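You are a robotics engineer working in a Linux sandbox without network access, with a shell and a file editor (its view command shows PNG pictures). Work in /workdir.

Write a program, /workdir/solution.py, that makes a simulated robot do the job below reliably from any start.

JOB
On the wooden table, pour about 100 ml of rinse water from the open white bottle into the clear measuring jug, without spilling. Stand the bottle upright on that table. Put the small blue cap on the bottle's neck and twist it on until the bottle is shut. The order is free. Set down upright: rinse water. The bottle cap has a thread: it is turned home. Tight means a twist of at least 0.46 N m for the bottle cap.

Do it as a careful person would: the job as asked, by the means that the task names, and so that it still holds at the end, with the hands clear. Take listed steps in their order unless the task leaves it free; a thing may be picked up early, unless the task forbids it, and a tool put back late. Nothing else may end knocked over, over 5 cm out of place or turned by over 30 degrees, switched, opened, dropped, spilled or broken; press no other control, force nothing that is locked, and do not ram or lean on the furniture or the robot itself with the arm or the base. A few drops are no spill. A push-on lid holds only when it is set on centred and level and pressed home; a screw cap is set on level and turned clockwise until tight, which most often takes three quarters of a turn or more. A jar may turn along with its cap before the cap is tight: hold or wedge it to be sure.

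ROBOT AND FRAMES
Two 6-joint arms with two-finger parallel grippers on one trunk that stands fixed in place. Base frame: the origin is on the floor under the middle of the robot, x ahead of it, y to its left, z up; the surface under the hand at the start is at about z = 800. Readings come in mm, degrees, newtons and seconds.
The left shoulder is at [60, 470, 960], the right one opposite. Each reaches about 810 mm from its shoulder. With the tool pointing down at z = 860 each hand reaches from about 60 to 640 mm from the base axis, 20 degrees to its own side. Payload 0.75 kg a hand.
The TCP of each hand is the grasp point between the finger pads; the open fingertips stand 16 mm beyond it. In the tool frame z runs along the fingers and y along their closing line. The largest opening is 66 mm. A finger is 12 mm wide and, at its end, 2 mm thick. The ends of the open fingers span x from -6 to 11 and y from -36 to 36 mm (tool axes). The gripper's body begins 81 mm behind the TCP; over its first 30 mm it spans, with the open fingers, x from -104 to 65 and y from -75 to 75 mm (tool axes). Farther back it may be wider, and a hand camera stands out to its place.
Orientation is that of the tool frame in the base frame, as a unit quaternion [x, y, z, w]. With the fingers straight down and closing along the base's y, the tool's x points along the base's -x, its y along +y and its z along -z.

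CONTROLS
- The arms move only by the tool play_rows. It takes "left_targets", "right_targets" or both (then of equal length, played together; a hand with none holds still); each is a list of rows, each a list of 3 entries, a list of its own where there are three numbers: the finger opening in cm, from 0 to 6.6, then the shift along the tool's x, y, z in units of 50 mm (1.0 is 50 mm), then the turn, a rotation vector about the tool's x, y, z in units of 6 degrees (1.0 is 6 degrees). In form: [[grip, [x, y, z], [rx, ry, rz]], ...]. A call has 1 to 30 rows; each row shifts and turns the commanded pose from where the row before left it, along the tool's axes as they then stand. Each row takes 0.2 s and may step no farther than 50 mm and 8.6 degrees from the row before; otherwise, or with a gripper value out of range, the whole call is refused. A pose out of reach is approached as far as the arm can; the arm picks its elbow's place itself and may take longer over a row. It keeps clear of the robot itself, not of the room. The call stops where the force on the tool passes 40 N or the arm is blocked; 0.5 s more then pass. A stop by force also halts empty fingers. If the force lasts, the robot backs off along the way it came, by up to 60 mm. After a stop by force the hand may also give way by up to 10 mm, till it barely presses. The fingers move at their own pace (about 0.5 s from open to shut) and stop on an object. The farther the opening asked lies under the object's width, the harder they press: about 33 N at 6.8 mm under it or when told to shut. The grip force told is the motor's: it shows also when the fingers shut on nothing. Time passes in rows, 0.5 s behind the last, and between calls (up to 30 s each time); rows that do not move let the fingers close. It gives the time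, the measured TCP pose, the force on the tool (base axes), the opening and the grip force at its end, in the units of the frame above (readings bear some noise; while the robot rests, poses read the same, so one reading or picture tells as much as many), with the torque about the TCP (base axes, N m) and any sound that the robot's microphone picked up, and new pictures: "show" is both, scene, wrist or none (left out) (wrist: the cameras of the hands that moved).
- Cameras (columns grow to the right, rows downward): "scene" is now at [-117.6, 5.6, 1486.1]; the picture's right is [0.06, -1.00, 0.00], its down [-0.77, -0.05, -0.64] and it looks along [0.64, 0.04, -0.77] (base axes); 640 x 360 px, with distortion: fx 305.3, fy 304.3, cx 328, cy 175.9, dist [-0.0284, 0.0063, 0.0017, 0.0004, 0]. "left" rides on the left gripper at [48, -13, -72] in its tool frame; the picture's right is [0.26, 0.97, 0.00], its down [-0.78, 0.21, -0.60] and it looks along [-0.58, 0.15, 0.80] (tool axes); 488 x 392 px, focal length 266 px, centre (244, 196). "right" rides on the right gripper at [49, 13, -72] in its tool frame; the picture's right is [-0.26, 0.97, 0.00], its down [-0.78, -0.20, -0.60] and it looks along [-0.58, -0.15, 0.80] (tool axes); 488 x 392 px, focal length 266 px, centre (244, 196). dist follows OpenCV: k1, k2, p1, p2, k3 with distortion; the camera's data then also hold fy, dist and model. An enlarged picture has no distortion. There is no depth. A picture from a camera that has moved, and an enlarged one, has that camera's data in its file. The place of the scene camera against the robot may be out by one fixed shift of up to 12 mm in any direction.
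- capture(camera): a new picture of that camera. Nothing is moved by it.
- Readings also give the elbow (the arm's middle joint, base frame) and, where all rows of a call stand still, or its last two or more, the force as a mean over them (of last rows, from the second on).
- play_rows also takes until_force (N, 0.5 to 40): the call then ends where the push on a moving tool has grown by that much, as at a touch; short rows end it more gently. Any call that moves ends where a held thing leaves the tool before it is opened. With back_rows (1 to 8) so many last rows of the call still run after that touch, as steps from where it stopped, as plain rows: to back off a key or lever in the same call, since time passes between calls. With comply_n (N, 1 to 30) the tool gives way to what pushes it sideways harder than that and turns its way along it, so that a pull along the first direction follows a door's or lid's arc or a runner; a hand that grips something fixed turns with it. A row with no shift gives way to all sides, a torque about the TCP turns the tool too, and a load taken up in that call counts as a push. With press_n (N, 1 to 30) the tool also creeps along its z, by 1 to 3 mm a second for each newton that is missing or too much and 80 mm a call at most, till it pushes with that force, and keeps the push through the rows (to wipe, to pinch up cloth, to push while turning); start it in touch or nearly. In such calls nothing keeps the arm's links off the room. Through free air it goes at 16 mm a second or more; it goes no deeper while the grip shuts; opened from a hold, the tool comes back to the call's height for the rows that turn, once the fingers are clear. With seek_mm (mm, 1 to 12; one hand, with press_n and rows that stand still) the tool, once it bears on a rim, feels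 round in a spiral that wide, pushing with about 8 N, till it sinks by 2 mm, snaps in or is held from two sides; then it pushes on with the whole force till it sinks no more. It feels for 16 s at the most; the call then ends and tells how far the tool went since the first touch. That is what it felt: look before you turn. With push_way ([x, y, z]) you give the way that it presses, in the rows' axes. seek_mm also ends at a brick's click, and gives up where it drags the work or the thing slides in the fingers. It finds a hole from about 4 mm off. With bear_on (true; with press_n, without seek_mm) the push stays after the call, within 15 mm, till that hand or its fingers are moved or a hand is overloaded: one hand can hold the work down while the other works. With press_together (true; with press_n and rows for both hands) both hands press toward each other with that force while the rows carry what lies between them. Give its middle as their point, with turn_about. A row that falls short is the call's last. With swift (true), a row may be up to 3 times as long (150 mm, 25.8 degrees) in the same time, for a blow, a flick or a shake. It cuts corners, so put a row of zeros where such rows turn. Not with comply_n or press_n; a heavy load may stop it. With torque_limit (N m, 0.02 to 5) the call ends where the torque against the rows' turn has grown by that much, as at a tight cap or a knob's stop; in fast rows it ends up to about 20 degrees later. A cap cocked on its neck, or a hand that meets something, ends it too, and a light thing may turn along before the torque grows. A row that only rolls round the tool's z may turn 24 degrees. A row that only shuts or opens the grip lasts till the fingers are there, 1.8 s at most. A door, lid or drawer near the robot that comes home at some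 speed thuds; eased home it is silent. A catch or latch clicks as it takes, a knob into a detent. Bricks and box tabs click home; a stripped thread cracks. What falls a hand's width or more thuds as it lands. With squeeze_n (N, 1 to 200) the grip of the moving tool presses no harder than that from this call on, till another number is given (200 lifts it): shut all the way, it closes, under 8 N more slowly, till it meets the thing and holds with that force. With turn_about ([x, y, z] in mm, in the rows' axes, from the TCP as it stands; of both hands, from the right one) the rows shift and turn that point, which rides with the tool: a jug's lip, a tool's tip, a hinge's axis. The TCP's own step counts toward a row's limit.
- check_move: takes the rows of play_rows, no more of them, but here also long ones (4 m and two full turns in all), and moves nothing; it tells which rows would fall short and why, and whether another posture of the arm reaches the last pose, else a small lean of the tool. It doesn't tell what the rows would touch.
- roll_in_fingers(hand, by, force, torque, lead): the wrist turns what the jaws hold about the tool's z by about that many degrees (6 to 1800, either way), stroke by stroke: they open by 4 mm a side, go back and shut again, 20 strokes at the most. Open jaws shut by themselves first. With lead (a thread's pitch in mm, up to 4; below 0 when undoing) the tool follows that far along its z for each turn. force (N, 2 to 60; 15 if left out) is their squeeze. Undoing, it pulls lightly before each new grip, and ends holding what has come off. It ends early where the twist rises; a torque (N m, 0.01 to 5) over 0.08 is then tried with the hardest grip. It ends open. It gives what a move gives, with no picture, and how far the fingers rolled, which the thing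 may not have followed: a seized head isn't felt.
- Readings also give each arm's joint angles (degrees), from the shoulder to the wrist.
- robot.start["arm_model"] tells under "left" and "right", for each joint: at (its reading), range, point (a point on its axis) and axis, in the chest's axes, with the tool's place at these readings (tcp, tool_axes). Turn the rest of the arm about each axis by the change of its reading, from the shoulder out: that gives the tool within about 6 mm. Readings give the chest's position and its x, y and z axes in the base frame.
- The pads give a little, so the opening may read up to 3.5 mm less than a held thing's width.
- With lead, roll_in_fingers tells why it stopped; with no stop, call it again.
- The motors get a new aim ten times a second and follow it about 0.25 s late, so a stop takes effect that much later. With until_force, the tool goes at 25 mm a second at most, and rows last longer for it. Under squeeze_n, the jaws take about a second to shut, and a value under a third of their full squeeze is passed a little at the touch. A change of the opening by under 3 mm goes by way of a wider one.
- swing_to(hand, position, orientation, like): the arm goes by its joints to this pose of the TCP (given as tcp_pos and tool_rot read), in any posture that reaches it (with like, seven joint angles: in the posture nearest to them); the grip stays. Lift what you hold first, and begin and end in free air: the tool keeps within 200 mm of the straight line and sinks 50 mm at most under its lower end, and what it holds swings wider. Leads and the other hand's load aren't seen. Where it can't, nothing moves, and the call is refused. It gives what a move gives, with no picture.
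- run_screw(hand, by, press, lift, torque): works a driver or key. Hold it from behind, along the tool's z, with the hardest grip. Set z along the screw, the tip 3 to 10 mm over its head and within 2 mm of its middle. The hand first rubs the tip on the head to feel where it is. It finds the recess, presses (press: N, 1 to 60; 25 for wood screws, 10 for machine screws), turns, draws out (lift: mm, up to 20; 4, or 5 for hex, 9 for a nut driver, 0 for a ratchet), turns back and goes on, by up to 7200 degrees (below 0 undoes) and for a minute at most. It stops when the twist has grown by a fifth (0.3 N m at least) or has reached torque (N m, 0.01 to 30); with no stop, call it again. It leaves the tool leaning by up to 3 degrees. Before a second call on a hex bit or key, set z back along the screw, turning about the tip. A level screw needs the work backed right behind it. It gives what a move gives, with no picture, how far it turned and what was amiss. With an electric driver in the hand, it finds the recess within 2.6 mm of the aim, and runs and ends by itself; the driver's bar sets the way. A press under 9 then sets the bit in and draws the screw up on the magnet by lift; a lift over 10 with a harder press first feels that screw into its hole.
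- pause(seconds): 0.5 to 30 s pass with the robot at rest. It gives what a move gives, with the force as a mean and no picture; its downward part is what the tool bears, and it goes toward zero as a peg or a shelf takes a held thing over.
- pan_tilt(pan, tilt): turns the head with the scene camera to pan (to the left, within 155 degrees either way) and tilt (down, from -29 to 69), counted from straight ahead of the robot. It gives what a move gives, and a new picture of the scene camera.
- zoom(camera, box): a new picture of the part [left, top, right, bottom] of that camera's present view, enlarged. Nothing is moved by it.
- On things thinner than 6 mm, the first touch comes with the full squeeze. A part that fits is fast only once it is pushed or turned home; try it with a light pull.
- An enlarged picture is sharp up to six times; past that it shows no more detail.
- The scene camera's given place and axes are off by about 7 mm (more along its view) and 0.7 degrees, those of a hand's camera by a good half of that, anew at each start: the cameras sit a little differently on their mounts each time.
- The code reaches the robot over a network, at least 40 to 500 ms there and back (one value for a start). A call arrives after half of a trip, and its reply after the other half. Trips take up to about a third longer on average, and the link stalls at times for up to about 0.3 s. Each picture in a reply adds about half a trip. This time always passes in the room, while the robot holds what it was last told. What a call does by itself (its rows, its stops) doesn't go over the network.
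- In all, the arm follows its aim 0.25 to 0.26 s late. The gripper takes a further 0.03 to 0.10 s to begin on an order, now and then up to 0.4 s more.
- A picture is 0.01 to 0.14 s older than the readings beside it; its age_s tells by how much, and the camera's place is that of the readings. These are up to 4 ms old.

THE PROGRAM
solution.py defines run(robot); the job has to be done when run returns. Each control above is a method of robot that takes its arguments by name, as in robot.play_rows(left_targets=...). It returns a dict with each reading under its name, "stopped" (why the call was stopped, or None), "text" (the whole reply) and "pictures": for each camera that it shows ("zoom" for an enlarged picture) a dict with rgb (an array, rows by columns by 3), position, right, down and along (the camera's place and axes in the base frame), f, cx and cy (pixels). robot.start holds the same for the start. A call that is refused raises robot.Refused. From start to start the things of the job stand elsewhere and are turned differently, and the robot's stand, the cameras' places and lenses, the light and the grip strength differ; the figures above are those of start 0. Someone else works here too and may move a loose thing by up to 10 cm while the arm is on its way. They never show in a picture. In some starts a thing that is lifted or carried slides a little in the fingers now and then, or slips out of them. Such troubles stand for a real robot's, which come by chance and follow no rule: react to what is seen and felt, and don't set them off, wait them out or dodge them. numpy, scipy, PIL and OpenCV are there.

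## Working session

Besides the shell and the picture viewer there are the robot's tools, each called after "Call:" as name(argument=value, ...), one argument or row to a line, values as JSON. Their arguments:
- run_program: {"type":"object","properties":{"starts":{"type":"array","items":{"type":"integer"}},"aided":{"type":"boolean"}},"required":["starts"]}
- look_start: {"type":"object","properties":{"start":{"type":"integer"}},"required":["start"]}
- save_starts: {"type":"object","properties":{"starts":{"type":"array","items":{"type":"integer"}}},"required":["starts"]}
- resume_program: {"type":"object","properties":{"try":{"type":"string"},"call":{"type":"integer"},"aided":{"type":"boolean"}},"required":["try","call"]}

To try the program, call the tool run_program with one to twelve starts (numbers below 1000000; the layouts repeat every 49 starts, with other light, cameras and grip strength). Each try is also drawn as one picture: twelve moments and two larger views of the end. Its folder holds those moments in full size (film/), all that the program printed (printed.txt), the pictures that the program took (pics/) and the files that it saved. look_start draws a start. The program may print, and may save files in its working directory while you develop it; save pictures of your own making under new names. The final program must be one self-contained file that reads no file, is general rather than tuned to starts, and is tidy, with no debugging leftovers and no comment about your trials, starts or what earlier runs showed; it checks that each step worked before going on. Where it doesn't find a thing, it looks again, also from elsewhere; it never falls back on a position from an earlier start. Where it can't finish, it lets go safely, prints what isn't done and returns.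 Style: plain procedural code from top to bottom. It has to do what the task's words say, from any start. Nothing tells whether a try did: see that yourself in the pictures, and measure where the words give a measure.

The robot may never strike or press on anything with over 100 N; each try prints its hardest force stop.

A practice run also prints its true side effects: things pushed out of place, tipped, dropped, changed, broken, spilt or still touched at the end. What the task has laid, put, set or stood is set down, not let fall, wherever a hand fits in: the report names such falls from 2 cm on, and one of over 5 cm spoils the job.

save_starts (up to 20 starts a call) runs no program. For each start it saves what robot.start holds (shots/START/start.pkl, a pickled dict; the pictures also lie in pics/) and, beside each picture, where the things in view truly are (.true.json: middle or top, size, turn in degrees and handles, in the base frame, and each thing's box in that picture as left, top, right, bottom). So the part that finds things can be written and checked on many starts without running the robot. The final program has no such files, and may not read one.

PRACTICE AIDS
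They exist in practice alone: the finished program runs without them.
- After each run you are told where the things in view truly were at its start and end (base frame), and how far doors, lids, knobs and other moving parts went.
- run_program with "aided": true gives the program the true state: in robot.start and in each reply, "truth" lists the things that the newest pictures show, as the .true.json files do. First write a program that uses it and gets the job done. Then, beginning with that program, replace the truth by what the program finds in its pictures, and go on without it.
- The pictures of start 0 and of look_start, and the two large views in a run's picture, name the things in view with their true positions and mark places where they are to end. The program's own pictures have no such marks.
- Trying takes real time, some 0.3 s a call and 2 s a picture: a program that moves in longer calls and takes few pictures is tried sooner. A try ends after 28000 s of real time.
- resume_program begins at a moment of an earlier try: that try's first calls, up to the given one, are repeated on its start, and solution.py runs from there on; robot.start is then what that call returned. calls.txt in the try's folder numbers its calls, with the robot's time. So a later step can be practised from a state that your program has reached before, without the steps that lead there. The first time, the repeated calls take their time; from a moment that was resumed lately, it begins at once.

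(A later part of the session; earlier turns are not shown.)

```bash
cd /workdir && cat dev/p3*.py dev/p4*.py dev/p5*.py
```

```text
# ---------------------------------------------------------------- the things in pictures

BOTTLE_HEIGHT, CAP_HEIGHT = 188.0, 16.0
# Shapes of the bottle have their origin in the middle of its mouth, that of the cap in its open side.
NECK = circles([(16, 0), (16, -14.4)])
RING = circles([(17.87 + np.cos(a), -16.7 + np.sin(a)) for a in np.radians([-90, -45, 0, 45, 90])], 72)
BAND = circles([(36, -76), (36, -91)], 72)
CAP = circles([(18.6, 0), (19, 0.4), (19, 14.5), (18.8, 15.25), (18.25, 15.8), (17.5, 16)], 72)
CAP_TOP = circles([(18.8, 15.1)], 72)
JUG_FOOT, WATER_FOOT = circles([(40, 1)], 72), circles([(47, 4.5)], 72)
JUG_FLOOR, ML_PER_MM = 3.6, 7.35
GOOD_FIT = 0.6
MAP_CELL = 2.0
MAP = np.stack(np.meshgrid(np.arange(150, 1270, MAP_CELL), np.arange(-480, 740, MAP_CELL), [TABLE],
                           indexing="ij"), -1)[:, :, 0]


def facing(view, points, origin, axes):
    """How squarely the wall of a round body faces the camera at points of it, from -1 to 1."""
    return np.sum(unit(points * [1, 1, 0]) * unit((view.position - origin) @ axes - points), 1)


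def cap_edges(view, origin, axes):
    return [(*outline(view, CAP, origin, axes), view.blue, 0.12)]


def held_cap_edges(view, origin, axes):
    """The outline, and the near edge of the top, which tells how the cap leans."""
    points, normals = outline(view, CAP_TOP, origin, axes, 60)
    near = points[:, :2] @ unit(((view.position - origin) @ axes)[:2]) > 10
    return cap_edges(view, origin, axes) + [(points[near], normals[near], view.blue, 0.03)]


def ring_edges(view, origin, axes, hidden_by=()):
    """Edges of the blue ring on the neck, without those behind the neck or behind other convex bodies."""
    points, normals = outline(view, RING, origin, axes)
    pixels = project(view, origin + points @ axes.T)
    seen = ~np.any([covered(view, pixels, body) for body in (origin + NECK @ axes.T, *hidden_by)], 0)
    return [(points[seen], normals[seen], view.blue, 0.12)]


def held_ring_edges(view, origin, axes):
    """The arc of the ring that shows between the fingers."""
    points, normals = outline(view, RING, origin, axes)
    near = facing(view, points, origin, axes) > 0.4
    return [(points[near], normals[near], view.blue, 0.08)]


def bottle_edges(view, origin, axes):
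    """The ring, and the upper and lower edges of the label's blue band."""
    edges = ring_edges(view, origin, axes)
    for circle, outward in ((BAND[:72], -1), (BAND[72:], 1)):
        points, normals = outline(view, circle, origin, axes)
        near = facing(view, points, origin, axes) > 0.15
        edges.append((points[near], normals[near] * outward, view.blue, 0.12))
    return edges


def water_edges(view, origin, axes):
    """The near edge of the water on the jug's floor."""
    points, normals = outline(view, WATER_FOOT, origin, axes, 120)
    near = facing(view, points, origin, axes) > 0.1
    return [(points[near], normals[near], view.blue, 0.05)]


def fit_jug_foot(view, place):
    """Match the thin dark ring in the jug's foot. Returns the share of it that shows, and the jug's place."""
    shade = np.log(view.soft[..., 1] + 5)
    dark = np.clip(cv2.GaussianBlur(shade, (0, 0), 2) - shade, 0, 0.03)
    for steps in (np.arange(-14, 14.1, 0.5), np.arange(-0.5, 0.51, 0.1)):
        places = place + np.stack(np.meshgrid(steps, steps, [0]), -1).reshape(-1, 3)
        pixels = project(view, places[:, None] + JUG_FOOT)
        values = sample(dark, pixels) * in_picture(view, pixels)
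        place = places[values.sum(1).argmax()]
    inside, on, outside = sample(dark, project(view, place + JUG_FOOT * np.array([0.93, 1, 1.07])[:, None, None]))
    return np.mean(on - np.maximum(inside, outside) > 0.006), place


def fit_thing(view, thing, place, wet):
    """How well a thing that stands near a place agrees with a view, from 0 to 1, and where it stands."""
    if thing == "jug" and not wet:
        return fit_jug_foot(view, place)
    edges_of, height = {"bottle": (bottle_edges, BOTTLE_HEIGHT), "cap": (cap_edges, 0), "jug": (water_edges, 0)}[thing]
    pose, share = fit_outline([view], edges_of, [*place[:2], TABLE + height, 0, 0], [30, 30, 0.05, 0.05, 0.05],
                              (10, 5, 2, 1))
    if thing == "jug" and share < GOOD_FIT:
        return fit_jug_foot(view, place)
    return share, np.r_[pose[:2], TABLE]


def overhead(view, image):
    """An image of a view laid out on the table, and where it has that in sight."""
    pixels = project(view, MAP)
    return sample(image, pixels), in_picture(view, pixels, 2)


def jug_guesses(view):
    """Middles of the discs on the table that are a little bluer than the wood round them."""
    blue, seen = overhead(view, view.blue)
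    score = np.zeros(blue.shape)
    for way in circles([(1 / MAP_CELL, 0)], 24)[:, :2]:
        (inner, _), (outer, in_sight) = ([np.roll(layer, -np.round(way * radius).astype(int), (0, 1))
                                          for layer in (blue, seen)] for radius in (43, 55))
        score += np.clip(inner - outer, -0.03, 0.03) * in_sight * seen / 24
    peaks = (score > 0.012) & (score == cv2.dilate(score, np.ones((25, 25))))
    return MAP[peaks][np.argsort(-score[peaks])]


def blue_guesses(view, thing):
    """Places at which the strongly blue blobs of a view would put the cap or the bottle."""
    _, _, stats, middles = cv2.connectedComponentsWithStats((view.blue > 0.2).astype(np.uint8))
    height, back, size = {"cap": (10, 0, 34), "bottle": (104, 26, 27)}[thing]
    places = on_plane(view, middles[1:] + 0.5, TABLE + height)
    away = places - view.position
    sizes = np.sqrt(stats[1:, cv2.CC_STAT_AREA]) * (away @ view.axes[:, 2]) / view.focal[0]
    places = places + unit(away * [1, 1, 0]) * back - Z * height
    return [places[k] for k in np.argsort(np.abs(sizes - size)) if 0.4 < sizes[k] / size < 1.7]


def water_in(view, jug):
    """Millilitres in the jug, from where the bluish water ends at the far wall, and the contrast of that edge."""
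    levels = np.arange(0, 45, 0.1)[:, None]
    far = np.radians(heading(jug - view.position) + np.linspace(-55, 55, 45))
    radii = 47.7 + 0.077 * levels
    points = jug + np.stack([radii * np.cos(far), radii * np.sin(far), levels + 0 * far], -1)
    blue = sample(view.blue, project(view, points))
    fall = np.percentile(blue[:-16] - blue[16:], [30, 40, 50, 60, 70], 1).mean(0)
    return (levels[8 + fall.argmax(), 0] - JUG_FLOOR) * ML_PER_MM, fall.max()


# ---------------------------------------------------------------- room to move

# Balls (x, y, z, radius) that wrap the gripper, in the tool frame; a finger's y counts from its pad.
FINGER_BALLS = np.array([[2, 1, 9, 8], [2, 5, -12, 11], [0, 11, -38, 17], [0, 17, -64, 24]], float)
HAND_BALLS = np.array([[0, -49, -102, 31], [0, 0, -102, 31], [0, 49, -102, 31], [42, 0, -88, 28],
                       [-45, 0, -105, 30], [-76, 0, -110, 35], [0, 0, -150, 42], [0, 0, -200, 45]], float)
CARRIED_BOTTLE = circles([(36, -188), (36, -150), (36, -110), (36, -64), (16, -24), (16, 0)], 10)
# Upright cylinders (radius, height) that wrap each thing, the jug whichever way its handle points.
WRAPS = {"jug": [(99, 134), (82, 145)], "bottle": [(37, 140), (20, 196)], "cap": [(20, 25)]}
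# What a hand has to stay clear of on its way: all that stands on the table, the trunk and the mast of the head.
ROOF = [(800, 0, 620, TABLE + BOTTLE_HEIGHT + 12), (60, 0, 300, 980), (-170, 0, 180, 1600)]
PARKED = np.array([0.0, -12, 80, 0, 100, 0])
WIDE_OPEN = 66.0


def other(hand):
    return HANDS[hand == "left"]


def distance(a, b):
    return np.linalg.norm(a[:2] - b[:2])


def arm_balls(hand, q, width=WIDE_OPEN):
    tcp, axes, elbow, wrist = chain(hand, q)
    finger = FINGER_BALLS + [0, width / 2, 0, 0]
    tool = np.vstack([finger, finger * [1, -1, 1, 1], HAND_BALLS])
    links = [np.r_[wrist + (elbow - wrist) * t, 42] for t in (0.2, 0.4, 0.6, 0.8, 1)]
    upper_arm = turn(Z * SIDE[hand] * q[0]) @ turn(Y * q[1])[:, 2] * UPPER_ARM[2]
    links += [np.r_[SHOULDER[hand] + upper_arm * t, 40] for t in (0.25, 0.5, 0.75, 1)]
    return np.vstack([np.c_[tcp + tool[:, :3] @ axes.T, tool[:, 3]], links])


def other_balls(job, hand):
    return arm_balls(other(hand), joints(job, other(hand)))


def carried_balls(hand, q, mouth):
    """Points on a bottle that is held from the side, its mouth at a given place in the tool frame."""
    tcp, axes = forward(hand, q)
    return np.c_[tcp + (mouth + CARRIED_BOTTLE @ from_side(0)) @ axes.T, np.ones(len(CARRIED_BOTTLE))]


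def posts_but(places, left_out):
    """Upright cylinders (x, y, radius, top) round all things but one."""
    return [(*place[:2], radius, TABLE + height)
            for thing, place in places.items() if thing != left_out for radius, height in WRAPS[thing]]


def gap_to_posts(balls, posts):
    gap = np.inf
    for x, y, radius, top in posts:
        beside, above = np.hypot(balls[:, 0] - x, balls[:, 1] - y) - radius, balls[:, 2] - top
        outside = np.hypot(np.maximum(beside, 0), np.maximum(above, 0)) + np.minimum(np.maximum(beside, above), 0)
        gap = min(gap, (outside - balls[:, 3]).min())
    return gap


def gap_between(balls, others):
    return (np.linalg.norm(balls[:, None, :3] - others[None, :, :3], axis=2) - balls[:, 3:] - others[:, 3]).min()


def gap_to_sides(balls):
    """There may be walls close beside the robot, so the arms stay within its width."""
    return (600 - np.abs(balls[:, 1]) - balls[:, 3]).min()


def coarse_path(hand, poses):
    return line_path(hand, posture(hand, *poses[0]), poses[1:], 70, 18)


def ease(job, hand, poses, posts, mouth=None, beside=None):
    """How easy a move through poses is: 0 at a tight gap, a joint limit, full stretch or a straight wrist, 1 at best.

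    `mouth` is that of a held bottle; `beside` wraps the other arm, which counts as parked if it is left out.
    """
    path = coarse_path(hand, poses)
    if path is None or path[0] is None:
        return -1.0
    path = np.array(path)
    read = path - job.arms[hand].offsets
    scores = [1.0, (min((read - JOINT_RANGE[:, 0]).min(), (JOINT_RANGE[:, 1] - read).min()) - 5) / 20,
              (path[:, 4].min() - 14) / 25, (path[:, 2].min() - 30) / 25]
    if min(scores) > 0:
        balls = np.vstack([arm_balls(hand, q, WIDE_OPEN if mouth is None else 32) for q in path])
        beside = arm_balls(other(hand), PARKED) if beside is None else beside
        scores += [(gap_to_posts(balls, posts) - 8) / 12, (gap_between(balls, beside) - 15) / 30,
                   gap_to_sides(balls) / 20]
        if mouth is not None:
            scores.append((gap_to_posts(np.vstack([carried_balls(hand, q, mouth) for q in path]), posts) - 4) / 12)
    return min(scores)


def on_table(job, place, margin):
    return cv2.pointPolygonTest(job.table[:, :2].astype(np.float32), (float(place[0]), float(place[1])), True) > margin


def glide(job, hand, poses, mm=25.0, degrees=6.0, **options):
    """Move in straight lines through tool poses, by so many mm and degrees a row. Returns whether it was stopped."""
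    path = line_path(hand, joints(job, hand), poses, mm, degrees)
    if path is None:
        raise GiveUp(f"the {hand} arm could not reach where it had to go")
    return follow(job, hand, path, **options) is not None


def travel(job, hand, goal):
    """Swing by the joints to a posture, staying above everything that stands on the table."""
    start, lifted = joints(job, hand), np.array([0, -18.0, 0, 0, 0, 0])
    routes = [[], [(start + goal) / 2 + lifted], [start + lifted, goal + lifted], [PARKED],
              [start + lifted, PARKED, goal + lifted]]
    paths = []
    for route in routes:
        path = [start]
        for q in route + [goal]:
            path += joint_path(hand, path[-1], q)[1:]
        balls = np.vstack([arm_balls(hand, q) for q in path[2:-2] + [goal]])
        room = min(gap_to_posts(balls, ROOF), gap_between(balls, other_balls(job, hand)) - 20, gap_to_sides(balls) + 10)
        paths.append((min(room, 10) - len(route), path))
        if room > 10:
            break
    log('  travel', hand, goal.round(), [round(p[0]) for p in paths])
    follow(job, hand, max(paths, key=lambda pair: pair[0])[1])


def park(job, hands=HANDS):
    for hand in hands:
        if np.abs(joints(job, hand) - PARKED).max() > 10:
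            travel(job, hand, PARKED)


# ---------------------------------------------------------------- mapping the table and calibrating on its grain

# All joints but the last, which is turned so that the camera faces the table.
SURVEY_POSTURES = [[17, 18, 45, 0, 100], [16, 28, 42, 65, 78], [15, -19, 116, 89, 42], [40, -15, 105, 0, 85],
                   [65, -11, 108, -85, 36], [66, 28, 38, -76, 84], [62, 16, 46, 4, 96]]
SCENE_SPREAD = [0.5, 0.5, 0.5, 7, 7, 7]
ARM_SPREAD = [3.0] * 6 + [0.3] * 3 + [4.0] * 3


def wood_in(image, likely):
    """Where an overhead image has the colour that most of its `likely` part has."""
    green = image[..., 1]
    hue = np.diff(np.log(image + 3), axis=2)
    likely = likely & (green > 0.6 * np.percentile(green[likely], 90))
    return np.all(np.abs(hue - np.median(hue[likely], 0)) < [0.12, 0.2], 2) & (green > 0.45 * np.median(green[likely]))


def grain_of(image, wood):
    shade, weight = np.log(image[..., 1] + 5), wood.astype(np.float32)
    fine, broad = (cv2.GaussianBlur(shade * weight, (0, 0), size) / (cv2.GaussianBlur(weight, (0, 0), size) + 1e-4)
                   for size in (1, 7))
    return np.clip((fine - broad) * weight, -0.12, 0.12)


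def table_tiles(job):
    """Enlarged pictures of the scene camera that cover the table."""
    lens = lens_of(job, "scene")
    pixels = np.clip(project(lens, job.table), 0, lens.size)
    low, extent = pixels.min(0), np.ptp(pixels, axis=0)
    size = lens.size / 3
    counts = np.ceil(extent / size / 0.94).astype(int)
    for step in np.ndindex(*counts):
        corner = np.clip(low + (extent - size) * step / np.maximum(counts - 1, 1), 0, lens.size - size)
        yield look_box(job, "scene", np.r_[corner, corner + size])


def map_table(job):
    """Find the table's outline with the scene camera. Returns the grain of its wood, and where that is seen."""
    job.now = job.robot.pan_tilt(pan=3, tilt=47)
    picture = job.now["pictures"]["scene"]
    job.scene_pose = np.array(picture["position"], float), picture_axes(picture)
    view = make_view(picture, *job.scene_pose)
    image, seen = overhead(view, view.soft)
    ahead = np.all(np.abs(MAP[..., :2] - [650, 100]) < 250, 2)
    wood = cv2.morphologyEx((wood_in(image, ahead) & seen).astype(np.uint8), cv2.MORPH_OPEN, np.ones((11, 11)))
    contours = cv2.findContours(wood, cv2.RETR_EXTERNAL, cv2.CHAIN_APPROX_SIMPLE)[0]
    if not contours:
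        raise GiveUp("the table was not found")
    hull = cv2.convexHull(max(contours, key=cv2.contourArea))
    job.table = MAP[hull[:, 0, 1], hull[:, 0, 0]]
    for view in table_tiles(job):
        tile, seen = overhead(view, view.soft)
        image[seen] = tile[seen]
    wood = wood_in(image, ahead) & (cv2.fillConvexPoly(np.zeros_like(wood), hull, 1) > 0)
    return grain_of(image, wood), wood


def peak_shift(before, peak, after):
    return (before - after) / (2 * min(before + after - 2 * peak, -1e-9))


def match_grain(table_grain, grain, wood, search):
    """Pairs of map points at which patches of a view's grain appear and at which they belong."""
    half, pairs = 22, []
    for i in range(half, wood.shape[0] - half, 18):
        for j in range(half, wood.shape[1] - half, 18):
            if wood[i - half:i + half, j - half:j + half].mean() > 0.93:
                top, left = max(0, i - half - search), max(0, j - half - search)
                fit = cv2.matchTemplate(table_grain[top:i + half + search, left:j + half + search],
                                        grain[i - half:i + half, j - half:j + half], cv2.TM_CCOEFF_NORMED)
                a, b = np.unravel_index(fit.argmax(), fit.shape)
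                if fit[a, b] > 0.45 and 0 < a < fit.shape[0] - 1 and 0 < b < fit.shape[1] - 1:
                    shift = [peak_shift(*fit[a - 1:a + 2, b]), peak_shift(*fit[a, b - 1:b + 2]), 0]
                    pairs.append((MAP[i, j], MAP[top + a + half, left + b + half] + MAP_CELL * np.array(shift)))
    return np.array(pairs).reshape(-1, 2, 3)


def register(view, table_grain, table_wood):
    """Points of the table's map and the pixels at which a hand camera's view shows them, or None."""
    def moved(x):
        return placed(view, view.position + x[3:], view.axes @ turn(x[:3]))

    for search, tolerance in ((60, 6), (20, 3), (6, 1.5), (4, 1)):
        image, seen = overhead(view, view.soft)
        seen &= np.sum((MAP - view.position) ** 2, 2) < 9 * view.focal[0] * (view.position[2] - TABLE)
        if np.sum(seen & table_wood) < 5000:
            return None
        wood = seen & wood_in(image, seen & table_wood)
        pairs = match_grain(table_grain, grain_of(image, wood), wood, search)
        if len(pairs) < 8:
            return None
        pixels, points = project(view, pairs[:, 0]), pairs[:, 1]
        agree = cv2.findHomography(points[:, :2], pixels, cv2.RANSAC, tolerance)[1][:, 0] > 0
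        pixels, points = pixels[agree], points[agree]
        view = moved(least_squares(lambda x: np.r_[(project(moved(x), points) - pixels).ravel(), x[:3] / 20, x[3:] / 100],
                                   np.zeros(6), x_scale=[1, 1, 1, 8, 8, 8]).x)
    if len(points) < 25:
        return None
    some = np.linspace(0, len(points) - 1, 25).astype(int)
    return points[some], pixels[some]


def on_true_table(job, points):
    """Where points of the map, which was drawn before the scene camera was calibrated, truly are."""
    position, axes = camera_pose(job, "scene")
    return along_rays(position, (points - job.scene_pose[0]) @ job.scene_pose[1] @ axes.T, TABLE)


def fit_calibration(job, mounts, sightings, start, rounds):
    """Fit the joints' offsets and the cameras' mounts to what was seen. Returns the fit and its miss in pixels."""
    spread = np.r_[SCENE_SPREAD, ARM_SPREAD, ARM_SPREAD]

    def misses(x):
        values = x * spread
        job.scene_error = values[:6]
        for hand, part in zip(HANDS, values[6:].reshape(2, 12)):
            arm = job.arms[hand]
            arm.offsets, arm.eye_axes, arm.eye = part[:6], turn(part[6:9]) @ mounts[hand][1], mounts[hand][0] + part[9:]
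        found = [x]
        for hand, q, tcp, points, pixels in sightings:
            arm = job.arms[hand]
            tcp, axes = true_pose(hand, q, tcp, arm.offsets)
            lens = placed(job.lenses[hand], tcp + axes @ arm.eye, axes @ arm.eye_axes)
            found.append((project(lens, on_true_table(job, points)) - pixels).ravel())
        return np.concatenate(found)

    x = least_squares(misses, start, loss="soft_l1", f_scale=2, max_nfev=rounds).x
    return x, np.median(np.abs(misses(x)[len(x):]))


def near_table(job):
    """The middle of the table's near half."""
    return np.r_[job.table[:, 0].min() + 380, (job.table[:, 1].min() + job.table[:, 1].max()) / 2, TABLE]


def survey_posture(job, hand, first_joints, target):
    """The given joint angles, with the hand turned so that it stays high and its camera faces a point."""
    def merit(q):
        tcp, axes = forward(hand, q)
        aimed = unit(target - tcp - axes @ job.arms[hand].eye) @ axes @ job.arms[hand].eye_axes[:, 2]
        return aimed + min(gap_to_posts(arm_balls(hand, q), ROOF) - 65, 0) / 50

    return max((np.r_[first_joints, roll] for roll in np.arange(-155.0, 156, 10)), key=merit)


def calibrate(job):
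    """Find the errors of the joints' readings and of the cameras' places from views of the table's grain."""
    table_grain, table_wood = map_table(job)
    mounts = {hand: (job.arms[hand].eye, job.arms[hand].eye_axes) for hand in HANDS}
    sightings, fit = [], np.zeros(30)
    for hand in HANDS:
        for count, first_joints in enumerate(SURVEY_POSTURES, 1):
            travel(job, hand, survey_posture(job, hand, first_joints, near_table(job)))
            play(job, hand, [], rest=2)
            match = register(look(job, hand), table_grain, table_wood)
            if match is not None:
                sightings.append((hand, read_joints(job.now, hand), read_pose(job.now, hand)[0], *match))
                if count in (1, 3):
                    fit, miss = fit_calibration(job, mounts, sightings, fit, 4)
        travel(job, hand, PARKED)
        if sum(sighting[0] == hand for sighting in sightings) < 3:
            raise GiveUp(f"the {hand} arm could not be calibrated")
    fit, miss = fit_calibration(job, mounts, sightings, fit, 15)
    log('calibrated', round(miss, 2), job.scene_error.round(2), *[job.arms[hand].offsets.round(2) for hand in HANDS])
    if miss > 1.5:
        raise GiveUp("the arms could not be calibrated")
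    job.table = on_true_table(job, job.table)
```

```bash
cd /workdir && cat dev/p6*.py dev/p7*.py dev/x_log.py
```

```text
# ---------------------------------------------------------------- finding the things

# The height and the radius of the ball that a close look at each thing takes in.
CLOSE_LOOKS = {"bottle": (135, 75), "jug": (5, 65), "cap": (8, 40)}
MOVED = 17.0


def confirm(job, camera, thing, place):
    """Take a close look for a thing at a place, and note where exactly it stands if it is there.

    Less of it has to show if that is just where it last stood.
    """
    height, radius = CLOSE_LOOKS[thing]
    lens = lens_of(job, camera)
    if not in_picture(lens, project(lens, place + Z * height), 15):
        return False
    view = look_at(job, camera, place + Z * height, radius)
    share, found = fit_thing(view, thing, place, bool(job.shots))
    keep('confirm', thing, camera, view, place, found, share)
    log('  confirm', thing, camera, round(share, 2), found.round(1))
    if share >= GOOD_FIT:
        job.places[thing] = found
    return share >= GOOD_FIT or share > 0.4 and thing in job.places and distance(found, job.places[thing]) < 2.5


def search(job, camera, thing, view):
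    guesses = jug_guesses(view) if thing == "jug" else blue_guesses(view, thing)
    guesses = [place for place in guesses if on_table(job, place, 5)][:6]
    fits = sorted((fit_thing(view, thing, place, bool(job.shots)) for place in guesses), key=lambda fit: -fit[0])
    return any(confirm(job, camera, thing, place) for share, place in fits if share > 0.4)


def lookouts(job, hand, target):
    """High postures, clear of the other arm, in which a hand's camera sees a point over its fingers."""
    postures = []
    for reach, slope in ((450, 50), (550, 38), (600, 52), (700, 29), (750, 42)):
        for yaw in heading(target - SHOULDER[hand]) + np.array([0, 40, -40, 20, -20, 60, -60]):
            axes = from_side(yaw, slope - 14)
            tcp = target - from_side(yaw, slope)[:, 2] * reach - axes @ job.arms[hand].eye
            if ease(job, hand, [(tcp, axes)], ROOF, beside=other_balls(job, hand)) > 0.3:
                postures.append(posture(hand, tcp, axes))
    return postures


def locate(job, thing):
    """Without moving, look for a thing where it last stood and then all over the table. Returns whether it shows."""
    last = job.places.get(thing)
    return (last is not None and any(confirm(job, camera, thing, last) for camera in ("scene", *HANDS))
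            or any(search(job, "scene", thing, view) for view in table_tiles(job)))


def look_around(job, target, sees):
    """Turn the hands' cameras to a point from one side after another until sees(camera) holds, which is returned."""
    for hand in HANDS:
        for q in lookouts(job, hand, target)[:5]:
            travel(job, hand, q)
            if sees(hand):
                park(job, [hand])
                return True
        park(job, [hand])
    return False


def find(job, *things):
    """Get the empty hands out of the way, and find where things stand."""
    park(job)
    for thing in things:
        if not (locate(job, thing) or look_around(job, job.places.get(thing, near_table(job)),
                                                  lambda hand: search(job, hand, thing, look(job, hand)))):
            raise GiveUp(f"the {thing} was not found standing on the table")


def has_moved(job, thing):
    """Whether a thing shows at another place than where it last stood."""
    before = job.places[thing]
    return locate(job, thing) and distance(job.places[thing], before) > MOVED


def sight(job, hand, thing, guess, depth_spread):
    """The bottle's mouth or the cap's open side, as a hand's camera shows it near a guess; None if it is not there."""
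    edges_of, middle = {"bottle": (ring_edges, -12), "cap": (cap_edges, 8)}[thing]
    view = look_at(job, hand, guess + Z * middle, 42)
    pose, share = fit_outline([view], edges_of, [*guess, 0, 0], [20, 20, depth_spread, 0.1, 0.1], (9, 4, 1.5, 0.7))
    log('  sight', thing, hand, round(share, 2), pose[:3].round(1), (pose[:3] - guess).round(1))
    keep('sight', thing, hand, view, guess, pose, share)
    return pose[:3] if share > 0.5 and np.linalg.norm(pose[:3] - guess) < 15 else None


def clear_view(lens, jug, balls):
    """How well a camera sees the water in the jug past balls: 0 where they begin to hide it, 1 at best."""
    ray, rays = jug - lens.position, balls[:, :3] - lens.position
    reach, reaches = np.linalg.norm(ray), np.linalg.norm(rays, axis=1)
    apart = np.arccos(np.clip(unit(rays) @ unit(ray), -1, 1)) - np.arcsin(np.minimum(balls[:, 3] / reaches, 1))
    pixels_per_mm = 6 * lens.focal[0] / reach * distance(jug, lens.position) / reach
    return min((apart.min() * reach - 45) / 40, pixels_per_mm / 1.3, 2 * in_picture(lens, project(lens, jug), 45) - 1)


def watchers(job, free):
    """The cameras that could watch the jug, each with the posture of the free arm and the parts of it in the way."""
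    parked, arm = arm_balls(free, PARKED), job.arms[free]
    options = [SimpleNamespace(camera="scene", q=PARKED, balls=parked, in_way=parked, lens=lens_of(job, "scene"))]
    for q in lookouts(job, free, job.places["jug"]):
        balls, (tcp, axes) = arm_balls(free, q), forward(free, q)
        options.append(SimpleNamespace(camera=free, q=q, balls=balls, in_way=balls[:2 * len(FINGER_BALLS)],
                                       lens=placed(job.lenses[free], tcp + axes @ arm.eye, axes @ arm.eye_axes)))
    return options


# ---------------------------------------------------------------- planning grips, carries and the pour

# Heights of the TCP over the table, for a hand that comes from the side and for one that points down.
NECK_GRIP, SHOULDER_GRIP, OVER_MOUTH, HIGH = 171.0, 145.0, 216.0, 325.0
CAP_GRIP, OVER_NECK = 19.5, 250.0
CARRY_LIFT = 22.0
# The axes of a bottle that is held from the side, and where its mouth is in a fresh grip, in the tool frame.
HELD_AXES = from_side(0).T
HELD_MOUTH = X * (BOTTLE_HEIGHT - NECK_GRIP)
# The mouth's distance from the jug's axis, its height and the bottle's tilt, on the way to the pour.
POUR_WAY = UPRIGHT, HALFWAY, WAITING, STEEPEST = ((160, BOTTLE_HEIGHT + CARRY_LIFT, 0), (115, 246, 45), (22, 242, 72),
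                                                  (20, 238, 88))
CAN_LIFT = 0.45
# A place that both hands reach with ease.
MIDWAY = np.array([420.0, 40, TABLE])


def side_approach(place, yaw, height=NECK_GRIP):
    """Tool poses that come down on a standing bottle: high over it, just over it and round it."""
    axes = from_side(yaw)
    return [(place + Z * HIGH - toward(yaw) * 40, axes), (place + Z * OVER_MOUTH, axes), (place + Z * height, axes)]


def top_approach(hand, place, yaw, lean):
    """Tool poses that come down on the cap, the tool leaning away from the arm's shoulder."""
    outward = toward(heading(place - SHOULDER[hand]))
    axes = turn(np.cross(outward, Z) * lean) @ from_above(yaw)
    return [(place + Z * OVER_NECK - outward * 80, axes), (place + Z * 65, axes),
            (place + Z * (CAP_GRIP + lean / 15), axes)]


def carry_pose(place, yaw, lift, mouth=HELD_MOUTH):
    """The tool pose that holds the bottle upright, so far above a place."""
    axes = from_side(yaw)
    return place + Z * (BOTTLE_HEIGHT + lift) - axes @ mouth, axes


def pour_poses(jug, plan, steps, mouth=HELD_MOUTH):
    """Tool poses that tilt the bottle toward the jug. The fingers stay level, or it would pivot between them."""
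    way, poses = toward(plan.yaw + 90 * plan.sense), []
    for back, height, tilt in steps:
        axes = turn(np.cross(Z, way) * tilt) @ from_side(plan.yaw)
        poses.append((jug + Z * height - way * back - axes @ mouth, axes))
    return poses


def strength(hand, tcp, axes):
    """How easily the shoulder bears the bottle in a pose, from 0 to 1."""
    wrist, middle = tcp - axes[:, 2] * WRIST_TO_TCP, tcp - axes[:, 0] * 103
    return min((1240 - distance(wrist, SHOULDER[hand]) - distance(middle, SHOULDER[hand])) / 130, 1.0)


def by_ease(options):
    return sorted((option for option in options if option.ease > 0), key=lambda option: -option.ease)


def easiest(options):
    return next(iter(by_ease(options)), SimpleNamespace(ease=0.0))


def yaws_for(hand, place):
    return heading(place - SHOULDER[hand]) + np.arange(-90, 91, 10)


def side_grips(job, hand, place, height=NECK_GRIP):
    """The side grips that a hand can take of the bottle at a place, the easiest first."""
    posts = posts_but(job.places, "bottle")
    return by_ease(SimpleNamespace(ease=ease(job, hand, side_approach(place, yaw, height), posts), place=place, yaw=yaw)
                   for yaw in yaws_for(hand, place))


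def is_free(job, thing, place):
    """Whether a thing can be set down at a place."""
    return on_table(job, place, 65) and all(distance(place, taken) > WRAPS[thing][0][0] + WRAPS[name][0][0] + 20
                                            for name, taken in job.places.items() if name != thing)


def free_places(job, thing, near):
    grid = (np.array([x, y, TABLE]) for x in range(260, 640, 40) for y in range(-200, 400, 40))
    return sorted((place for place in grid if is_free(job, thing, place)), key=lambda place: distance(place, near))


def best_watcher(job, hand, poses, options):
    """(clearness, camera, posture of the free arm) for watching the jug while a hand waits between two shots."""
    swept = np.vstack([arm_balls(hand, q, 32) for q in coarse_path(hand, poses)])
    waiting = posture(hand, *poses[2])
    hiding = np.vstack([arm_balls(hand, waiting, 32), carried_balls(hand, waiting, HELD_MOUTH)])
    return max(((min(clear_view(option.lens, job.places["jug"], np.vstack([hiding, option.in_way])),
                     (gap_between(option.balls, swept) - 30) / 20), option.camera, option.q)
                for option in options if option.camera == "scene" or gap_between(option.balls, swept) > 30),
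               key=lambda choice: choice[0])


def pours(job, hand):
    """The ways in which a hand can pour, each with the place at which the bottle is still upright."""
    jug, posts, plans = job.places["jug"], posts_but(job.places, "bottle"), []
    cameras = watchers(job, other(hand))
    for yaw in yaws_for(hand, jug):
        for sense in (1, -1):
            plan = SimpleNamespace(place=jug - toward(yaw + 90 * sense) * UPRIGHT[0], yaw=yaw, sense=sense)
            poses = pour_poses(jug, plan, POUR_WAY)
            score = min(ease(job, hand, side_approach(plan.place, yaw), posts), ease(job, hand, poses, posts, HELD_MOUTH))
            if score > 0 and is_free(job, "bottle", plan.place):
                clearness, plan.watcher, plan.watching = best_watcher(job, hand, poses, cameras)
                weakest = min(strength(hand, *pose) for pose in poses)
                plan.ease = min(score / 0.3, 0.7 + 0.3 * score, weakest / 0.7) * np.clip(0.6 + clearness / 2, 0.3, 1)
                log('    way', hand, round(yaw), sense, round(score, 2), 'clear', round(clearness, 2), plan.watcher, 'weakest', round(weakest, 2))
                plans.append(plan)
    return by_ease(plans)


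def best_carry(job, hand, grips, ends):
    """The easiest carry from one of some grips to one of some ends, even if the bottle should trail on the table."""
    best, posts = easiest([]), posts_but(job.places, "bottle")
    carries = []
    for grip in grips:
        lifted = strength(hand, *carry_pose(grip.place, grip.yaw, 0)) > CAN_LIFT
        carries += [SimpleNamespace(ease=min(grip.ease, 1 if lifted else 0.5) ** 0.5 * end.ease
                                    * (1 - abs(grip.yaw - end.yaw) / 600), hand=hand, grip=grip, end=end) for end in ends]
    for plan in by_ease(carries)[:150]:
        if plan.ease <= best.ease:
            break
        poses = [carry_pose(stop.place, stop.yaw, 0) for stop in (plan.grip, plan.end)]
        plan.ease *= min(ease(job, hand, poses, posts, HELD_MOUTH) / 0.5, 1)
        best = easiest([best, plan])
    return best


def plan_move(job, grips, merit):
    """The easiest carry, from the hands' given grips, to a free place that has merit for what comes next."""
    best, most = easiest([]), 0.0
    for place in free_places(job, "bottle", job.places["bottle"]):
        ends = {hand: side_grips(job, hand, place) for hand in grips if grips[hand]}
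        for hand in ends:
            for end in ends[hand]:
                end.ease = min(end.ease, strength(hand, *carry_pose(place, end.yaw, 0)) / CAN_LIFT - 0.5)
        if easiest(end for hand in ends for end in ends[hand]).ease > best.ease:
            value = merit(place)
            for hand in ends:
                for end in ends[hand]:
                    end.ease = min(end.ease, value)
                best = easiest([best, best_carry(job, hand, grips[hand], by_ease(ends[hand]))])
        if best.ease > 0.65:
            break
    return best


def cap_grips(job, hand, places, lean=0, beside=None):
    """The grips that a hand can take of the cap from above, the easiest first."""
    cap, posts = places["cap"], posts_but(places, "cap")
    yaws = heading(cap - SHOULDER[hand]) + (np.array([0, 45, -45, 90, -90, 135, -135]) if lean == 0 else np.zeros(1))
    return by_ease(SimpleNamespace(ease=ease(job, hand, top_approach(hand, cap, yaw, lean), posts, beside=beside),
                                   hand=hand, yaw=yaw, lean=lean) for yaw in yaws)


def plan_capping(job, place):
    """The easiest pair of grips, one of the bottle at a place and one of the cap, for shutting the bottle."""
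    plans = []
    for capper in HANDS:
        holder, reach = other(capper), min((535 - distance(place, SHOULDER[capper])) / 65, 1)
        for hold in side_grips(job, holder, place, SHOULDER_GRIP)[:2] if reach > 0 else []:
            holding = arm_balls(holder, posture(holder, *side_approach(place, hold.yaw, SHOULDER_GRIP)[-1]))
            grip = easiest(cap_grips(job, capper, {**job.places, "bottle": place}, beside=holding))
            plans.append(SimpleNamespace(ease=min(reach, 1.5 * hold.ease, 4 * grip.ease), hold=hold, grip=grip))
    return easiest(plans)


import pickle, time, traceback
np.set_printoptions(suppress=True, linewidth=220, legacy='1.25')
KEPT=[]; CALLS=[0]
def log(*a): print(*a, flush=True)
def slim(o):
    if isinstance(o,SimpleNamespace) and hasattr(o,'rgb'): return dict(view=1,jpg=cv2.imencode('.png',o.rgb)[1],position=o.position,axes=o.axes,f=o.focal[0],fy=o.focal[1],cx=o.centre[0],cy=o.centre[1],dist=o.dist)
    return o
def keep(*a): KEPT.append(tuple(slim(o) for o in a))
def checkpoint(job,name):
    log('CHECKPOINT',name,'call',CALLS[0],'clock',job.now['clock'],'cpu',round(time.process_time()),'wall',round(time.time()-T0))
    pickle.dump({k:v for k,v in vars(job).items() if k not in('robot','now')},open(name+'.pkl','wb'))
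class Counting:
    def __init__(s,r): s.r=r; s.start=r.start; s.Refused=r.Refused; s.press=None
    def __getattr__(s,n):
        def f(**k):
            CALLS[0]+=1
            r=getattr(s.r,n)(**k)
            if r.get('sound'): log('SOUND',r['sound'],r.get('clock'))
            p=[l for l in r.get('text','').split('\n') if l.startswith('hardest press')]
            if p and p!=s.press: s.press=p; log('PRESS',p,r.get('clock'),CALLS[0],r.get('left_joint angles'),r.get('right_joint angles'))
            return r
        return f
def restore(robot,path):
    job=SimpleNamespace(**pickle.load(open(path,'rb'))); job.robot=robot; job.now=robot.start
    return job
T0=time.time()
main=run
def run(robot):
    try: (globals().get('experiment') or main)(Counting(robot))
    except Exception: print(traceback.format_exc())
    print('cpu',round(time.process_time()),'wall',round(time.time()-T0),'calls',CALLS[0])
    pickle.dump(KEPT,open('log.pkl','wb'))
```

```bash
cd /workdir && cat dev/p8*.py
```

```text
# ---------------------------------------------------------------- handling the bottle

def rise_clear(job, hand):
    """Open the hand, and lift it above everything on the table."""
    job.arms[hand].mouth = job.arms[hand].cap = None
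    set_grip(job, hand, WIDE_OPEN)
    tcp, axes = tool_pose(job, hand)
    if axes[2, 2] < -0.8:
        clear = tcp + Z * 40
        high = np.r_[tcp[:2], max(TABLE + OVER_NECK, clear[2])] - toward(heading(tcp - SHOULDER[hand])) * 80
    else:
        clear = np.r_[tcp[:2], max(TABLE + OVER_MOUTH, tcp[2])]
        high = np.r_[tcp[:2], TABLE + HIGH] - toward(heading(axes[:, 2])) * 40
    glide(job, hand, [(clear, axes)], mm=12, free=False)
    glide(job, hand, [(high, axes)])


def reach_round_bottle(job, hand, yaw, height):
    """Come down on the bottle, watching it, until the fingers are round it at a height. False if things have moved."""
    arm, axes = job.arms[hand], from_side(yaw)
    travel(job, hand, posture(hand, *side_approach(job.places["bottle"], yaw)[0]))
    if has_moved(job, "jug") or has_moved(job, "cap"):
        return False
    mouth = sight(job, hand, "bottle", np.r_[job.places["bottle"][:2], arm.table + BOTTLE_HEIGHT], 0.5)
    if mouth is None:
        return False
    for level, within in ((OVER_MOUTH, 3.0), (NECK_GRIP, 1.5)):
        goal = mouth + Z * (level - BOTTLE_HEIGHT)
        glide(job, hand, [(goal, axes)], mm=15)
        settle(job, hand, goal, axes, within)
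        mouth = sight(job, hand, "bottle", mouth, 2.0)
        if mouth is None:
            rise_clear(job, hand)
            return False
    job.places["bottle"], arm.table = np.r_[mouth[:2], TABLE], mouth[2] - BOTTLE_HEIGHT
    for level in (NECK_GRIP + height) / 2, height:
        settle(job, hand, mouth + Z * (level - BOTTLE_HEIGHT), axes, 1.2, tries=5)
    return True


def slide_in_fingers(job, hand):
    """Note where the bottle now sits in the hand. Returns how far it has slid down."""
    arm = job.arms[hand]
    tcp, axes = tool_pose(job, hand)
    guess = arm.mouth * X
    view = look_at(job, hand, tcp + axes @ (guess - X * 18), 42)
    view = placed(view, HELD_AXES.T @ (arm.eye - guess), HELD_AXES.T @ arm.eye_axes)
    pose, share = fit_outline([view], held_ring_edges, np.zeros(5), [0.5, 1.5, 10, 0.5, 0.5], (12, 4, 1.5, 0.7))
    keep('held', hand, view, pose, share)
    check_hold(job, hand)
    if share > 0.4:
        arm.mouth = guess + HELD_AXES @ pose[:3]
    elif opening(job, hand) < 29:
        # The fingers are on the very rim.
        arm.mouth = -3 * X
    log('  in hand', hand, round(share, 2), pose.round(1), 'slide', round(HELD_MOUTH[0] - arm.mouth[0], 1), 'opening', opening(job, hand), job.now['clock'])
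    return HELD_MOUTH[0] - arm.mouth[0]


def held_at(job, hand, yaw, lift):
    """The tool pose that holds the bottle upright, so far above its place on the table."""
    arm = job.arms[hand]
    return carry_pose(np.r_[job.places["bottle"][:2], arm.table], yaw, lift, arm.mouth)


def set_down(job, hand):
    """Lower the bottle, upright, until the table bears it, and let go."""
    yaw = heading(tool_pose(job, hand)[1][:, 2])
    if tool_pose(job, hand)[0][2] > held_at(job, hand, yaw, 12)[0][2]:
        glide(job, hand, [held_at(job, hand, yaw, 9)], mm=8)
        settle(job, hand, *held_at(job, hand, yaw, 8), 3.0, tries=3)
    for depth in (6, 11, 16, 21):
        glide(job, hand, [held_at(job, hand, yaw, -depth)], mm=4, free=False)
        above = tool_pose(job, hand)[0][2] - held_at(job, hand, yaw, 0)[0][2]
        log('  down', depth, round(above, 1))
        if above + depth > 8 and above < 4:
            break
    rise_clear(job, hand)


def carry_on(job, plan):
    """Carry the held bottle low over the table, in stages. False if it has slid and was set down again.

    Where the arm is too far stretched to lift the bottle, it trails lightly on the table.
    """
    hand, start = plan.hand, job.places["bottle"]
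    stages = int(distance(start, plan.end.place) / 100) + 1
    for stage in range(stages + 1):
        job.places["bottle"] = start + (plan.end.place - start) * stage / stages
        tcp, axes = held_at(job, hand, plan.grip.yaw + (plan.end.yaw - plan.grip.yaw) * stage / stages, CARRY_LIFT)
        lifted = strength(hand, tcp, axes) > CAN_LIFT
        for attempt in range(3):
            glide(job, hand, [(tcp, axes)], mm=15 if stage and not attempt else 8, degrees=5, free=lifted)
            log('  carried', stage, lifted, (tool_pose(job, hand)[0] - tcp).round(1))
            if slide_in_fingers(job, hand) > 8:
                job.places["bottle"] = np.r_[tool_pose(job, hand)[0][:2], TABLE]
                set_down(job, hand)
                return False
            if not lifted or tool_pose(job, hand)[0][2] > tcp[2] - 6:
                break
    return True


def carry(job, plan):
    """Pick the bottle up by its neck and carry it as planned. False if it is not held at the end."""
    hand = plan.hand
    if not reach_round_bottle(job, hand, plan.grip.yaw, NECK_GRIP):
        return False
    set_grip(job, hand, 0)
    log('gripped', hand, opening(job, hand), job.now[hand + '_grasp_force'], job.now['clock'])
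    job.arms[hand].mouth = HELD_MOUTH
    if not 28.5 < opening(job, hand) < 32.5 or abs(slide_in_fingers(job, hand)) > 3 or has_moved(job, "jug"):
        rise_clear(job, hand)
        return False
    return carry_on(job, plan)


def improve_place(job, merit):
    """Move the bottle if its place has little merit, from 0 to 1, and there is a better one. Returns whether it tried."""
    start = job.places["bottle"]
    present = merit(start)
    if present > 0.3:
        return False
    grips = {hand: side_grips(job, hand, start) for hand in HANDS}
    plan = plan_move(job, grips, merit)
    if max(plan.ease, present) <= 0:
        plan = plan_move(job, grips, lambda place: (distance(start, MIDWAY) - distance(place, MIDWAY) - 30) / 150)
    log('move', present, plan)
    if max(plan.ease, present) <= 0:
        raise GiveUp("no hand can bring the bottle to where it is needed")
    if plan.ease > present and carry(job, plan):
        set_down(job, plan.hand)
    return plan.ease > present


# ---------------------------------------------------------------- pouring

WANTED_ML = 100.0
# The bottle sags differently in each grip, so a new grip starts at a tilt at which no grip gives too much.
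FIRST_TILT, SAFE_TILT = 81.5, 82.6
SHOT_SECONDS, MOST_SHOTS = 3.0, 16
# The bottle gives so much for each further degree of tilt, and so much more whenever it is tilted again.
ML_PER_DEGREE, ML_PER_SHOT = 19.0, 5.0


def measure_shot(job, camera):
    """Note what the jug holds after the last shot, once the water is still. False if the camera does not show it."""
    readings = []
    for count in range(6):
        job.now = job.robot.pause(seconds=1.5)
        jug = job.places["jug"]
        view = look_at(job, camera, jug + Z * 10, 65)
        share, place = fit_thing(view, "jug", jug, True)
        ml, contrast = water_in(view, place)
        log('  level', camera, round(share, 2), place.round(1), round(ml, 1), round(contrast, 3), job.now['clock'])
        keep('level', camera, view, jug, place, share, ml)
        if share >= GOOD_FIT:
            readings.append(max(ml, 0))
        if len(readings) > 1 and abs(readings[-1] - readings[-2]) < 3 or count == 2 and not readings:
            break
    if readings:
        job.shots[-1].ml = np.mean(readings[-2:])
    log('SHOT', job.shots)
    return bool(readings)


def enough_poured(job):
    return bool(job.shots) and (job.shots[-1].ml or 0) > 0.93 * WANTED_ML


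def next_tilt(shots):
    """The tilt for the next shot, from what the last ones left in the jug."""
    if not shots:
        return FIRST_TILT
    last = shots[-1]
    if last.cut_short:
        return last.tilt
    was_dry = len(shots) > 1 and last.ml < shots[-2].ml + 3
    more = (WANTED_ML - last.ml + (ML_PER_SHOT if was_dry else -ML_PER_SHOT)) / ML_PER_DEGREE
    return min(last.tilt + np.clip(more, 0.25, 3.3), STEEPEST[2])


def tilt_of(job, hand):
    return np.degrees(np.arccos(tool_pose(job, hand)[1][2, 0]))


def pour_shot(job, hand, sense, tilt):
    """Roll the bottle to a tilt for a moment, or only until the fingers feel it slide."""
    width = opening(job, hand)
    roll(job, hand, sense * (tilt_of(job, hand) - tilt), 2.0)
    end = job.now["clock"] + SHOT_SECONDS
    while job.now["clock"] < end and opening(job, hand) > width - 0.6:
        log('    at', round(tilt_of(job, hand), 2), opening(job, hand), job.now['clock'])
        if tilt_of(job, hand) < tilt - 0.15:
            roll(job, hand, sense * (tilt_of(job, hand) - tilt))
        else:
            job.now = job.robot.pause(seconds=0.5)
    log('  tilted', round(tilt, 2), round(tilt_of(job, hand), 2), (tool_pose(job, hand)[0] - job.places['jug']).round(1), width, opening(job, hand), job.now['clock'])
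    job.shots.append(SimpleNamespace(tilt=tilt_of(job, hand), cut_short=job.now["clock"] < end, ml=None))
    roll(job, hand, sense * (tilt_of(job, hand) - WAITING[2]), 4.0)


def swing_bottle(job, hand, poses):
    """Move the held bottle through poses. The strain of a stretched arm may read as a push: it then goes on slowly."""
    for pose in poses:
        if all(glide(job, hand, [pose], mm=mm, degrees=4) for mm in (11, 6, 6)):
            raise GiveUp(f"the {hand} arm was blocked")
        log('  swung', (tool_pose(job, hand)[0] - pose[0]).round(1), job.now[hand + '_contact_force'])


def pour_shots(job, hand, plan, attempt):
    """Pour shot by shot until the jug holds enough, or until the grip or the jug has shifted."""
    jug, arm = job.places["jug"], job.arms[hand]

    def ready(jug_must_show):
        return (slide_in_fingers(job, hand) < 4.0 + attempt / 4 and (locate(job, "jug") or not jug_must_show)
                and distance(job.places["jug"], jug) < MOVED)

    travel(job, other(hand), plan.watching)
    if not ready(False):
        return
    halfway, waiting = pour_poses(np.r_[jug[:2], arm.table], plan, [HALFWAY, WAITING], arm.mouth)
    swing_bottle(job, hand, [halfway, waiting])
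    settle(job, hand, *waiting, 5.0, tries=3)
    steepest = SAFE_TILT
    while not enough_poured(job) and len(job.shots) < MOST_SHOTS and ready(attempt % 2 == 0):
        pour_shot(job, hand, plan.sense, min(next_tilt(job.shots), steepest))
        steepest = STEEPEST[2]
        if not measure_shot(job, plan.watcher):
            break
    swing_bottle(job, hand, [halfway, held_at(job, hand, plan.yaw, CARRY_LIFT)])


def pour_water(job):
    """Pour the water and stand the bottle down again, if possible where it can be capped."""
    for attempt in range(20):
        find(job, "bottle", "jug")
        if job.shots and job.shots[-1].ml is None and not (
                measure_shot(job, "scene") or look_around(job, job.places["jug"], lambda hand: measure_shot(job, hand))):
            raise GiveUp("the water in the jug could not be measured")
        if enough_poured(job):
            return
        ways = {hand: pours(job, hand) for hand in HANDS}
        best = easiest(ways["left"] + ways["right"])
        if best.ease <= 0 or len(job.shots) >= MOST_SHOTS:
            break

        def plan_from(place):
            return easiest(best_carry(job, hand, side_grips(job, hand, place), ways[hand]) for hand in HANDS if ways[hand])

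        if not improve_place(job, lambda place: plan_from(place).ease / best.ease):
            plan = plan_from(job.places["bottle"])
            log('pour plan', plan, job.now['clock'])
            if carry(job, plan):
                pour_shots(job, plan.hand, plan.end, attempt)
                park(job, [other(plan.hand)])
                if enough_poured(job):
                    return stand_for_capping(job, plan.hand, plan.end)
                stand_clear_of_jug(job, plan.hand, plan.end)
    raise GiveUp("the water could not be poured into the jug")


def stand_clear_of_jug(job, hand, held):
    """Set the held bottle down where it is, or farther from the jug if that has been moved close to it."""
    jug, start = job.places["jug"], SimpleNamespace(place=held.place, yaw=held.yaw)
    end = SimpleNamespace(place=held.place + unit(held.place - jug) * max(UPRIGHT[0] - distance(held.place, jug), 0),
                          yaw=held.yaw)
    if distance(start.place, end.place) < MOVED or not on_table(job, end.place, 45):
        slide_in_fingers(job, hand)
        set_down(job, hand)
    elif carry_on(job, SimpleNamespace(hand=hand, grip=start, end=end)):
        set_down(job, hand)


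def stand_for_capping(job, hand, held):
    """Set the held bottle down, at a place that suits the capping if the hand can reach one."""
    grip = SimpleNamespace(ease=1.0, place=held.place, yaw=held.yaw)
    plan = plan_move(job, {hand: [grip]}, lambda place: plan_capping(job, place).ease)
    log('stand', plan)
    if carry_on(job, plan if plan.ease > 0 else SimpleNamespace(hand=hand, grip=grip, end=grip)):
        set_down(job, hand)
```

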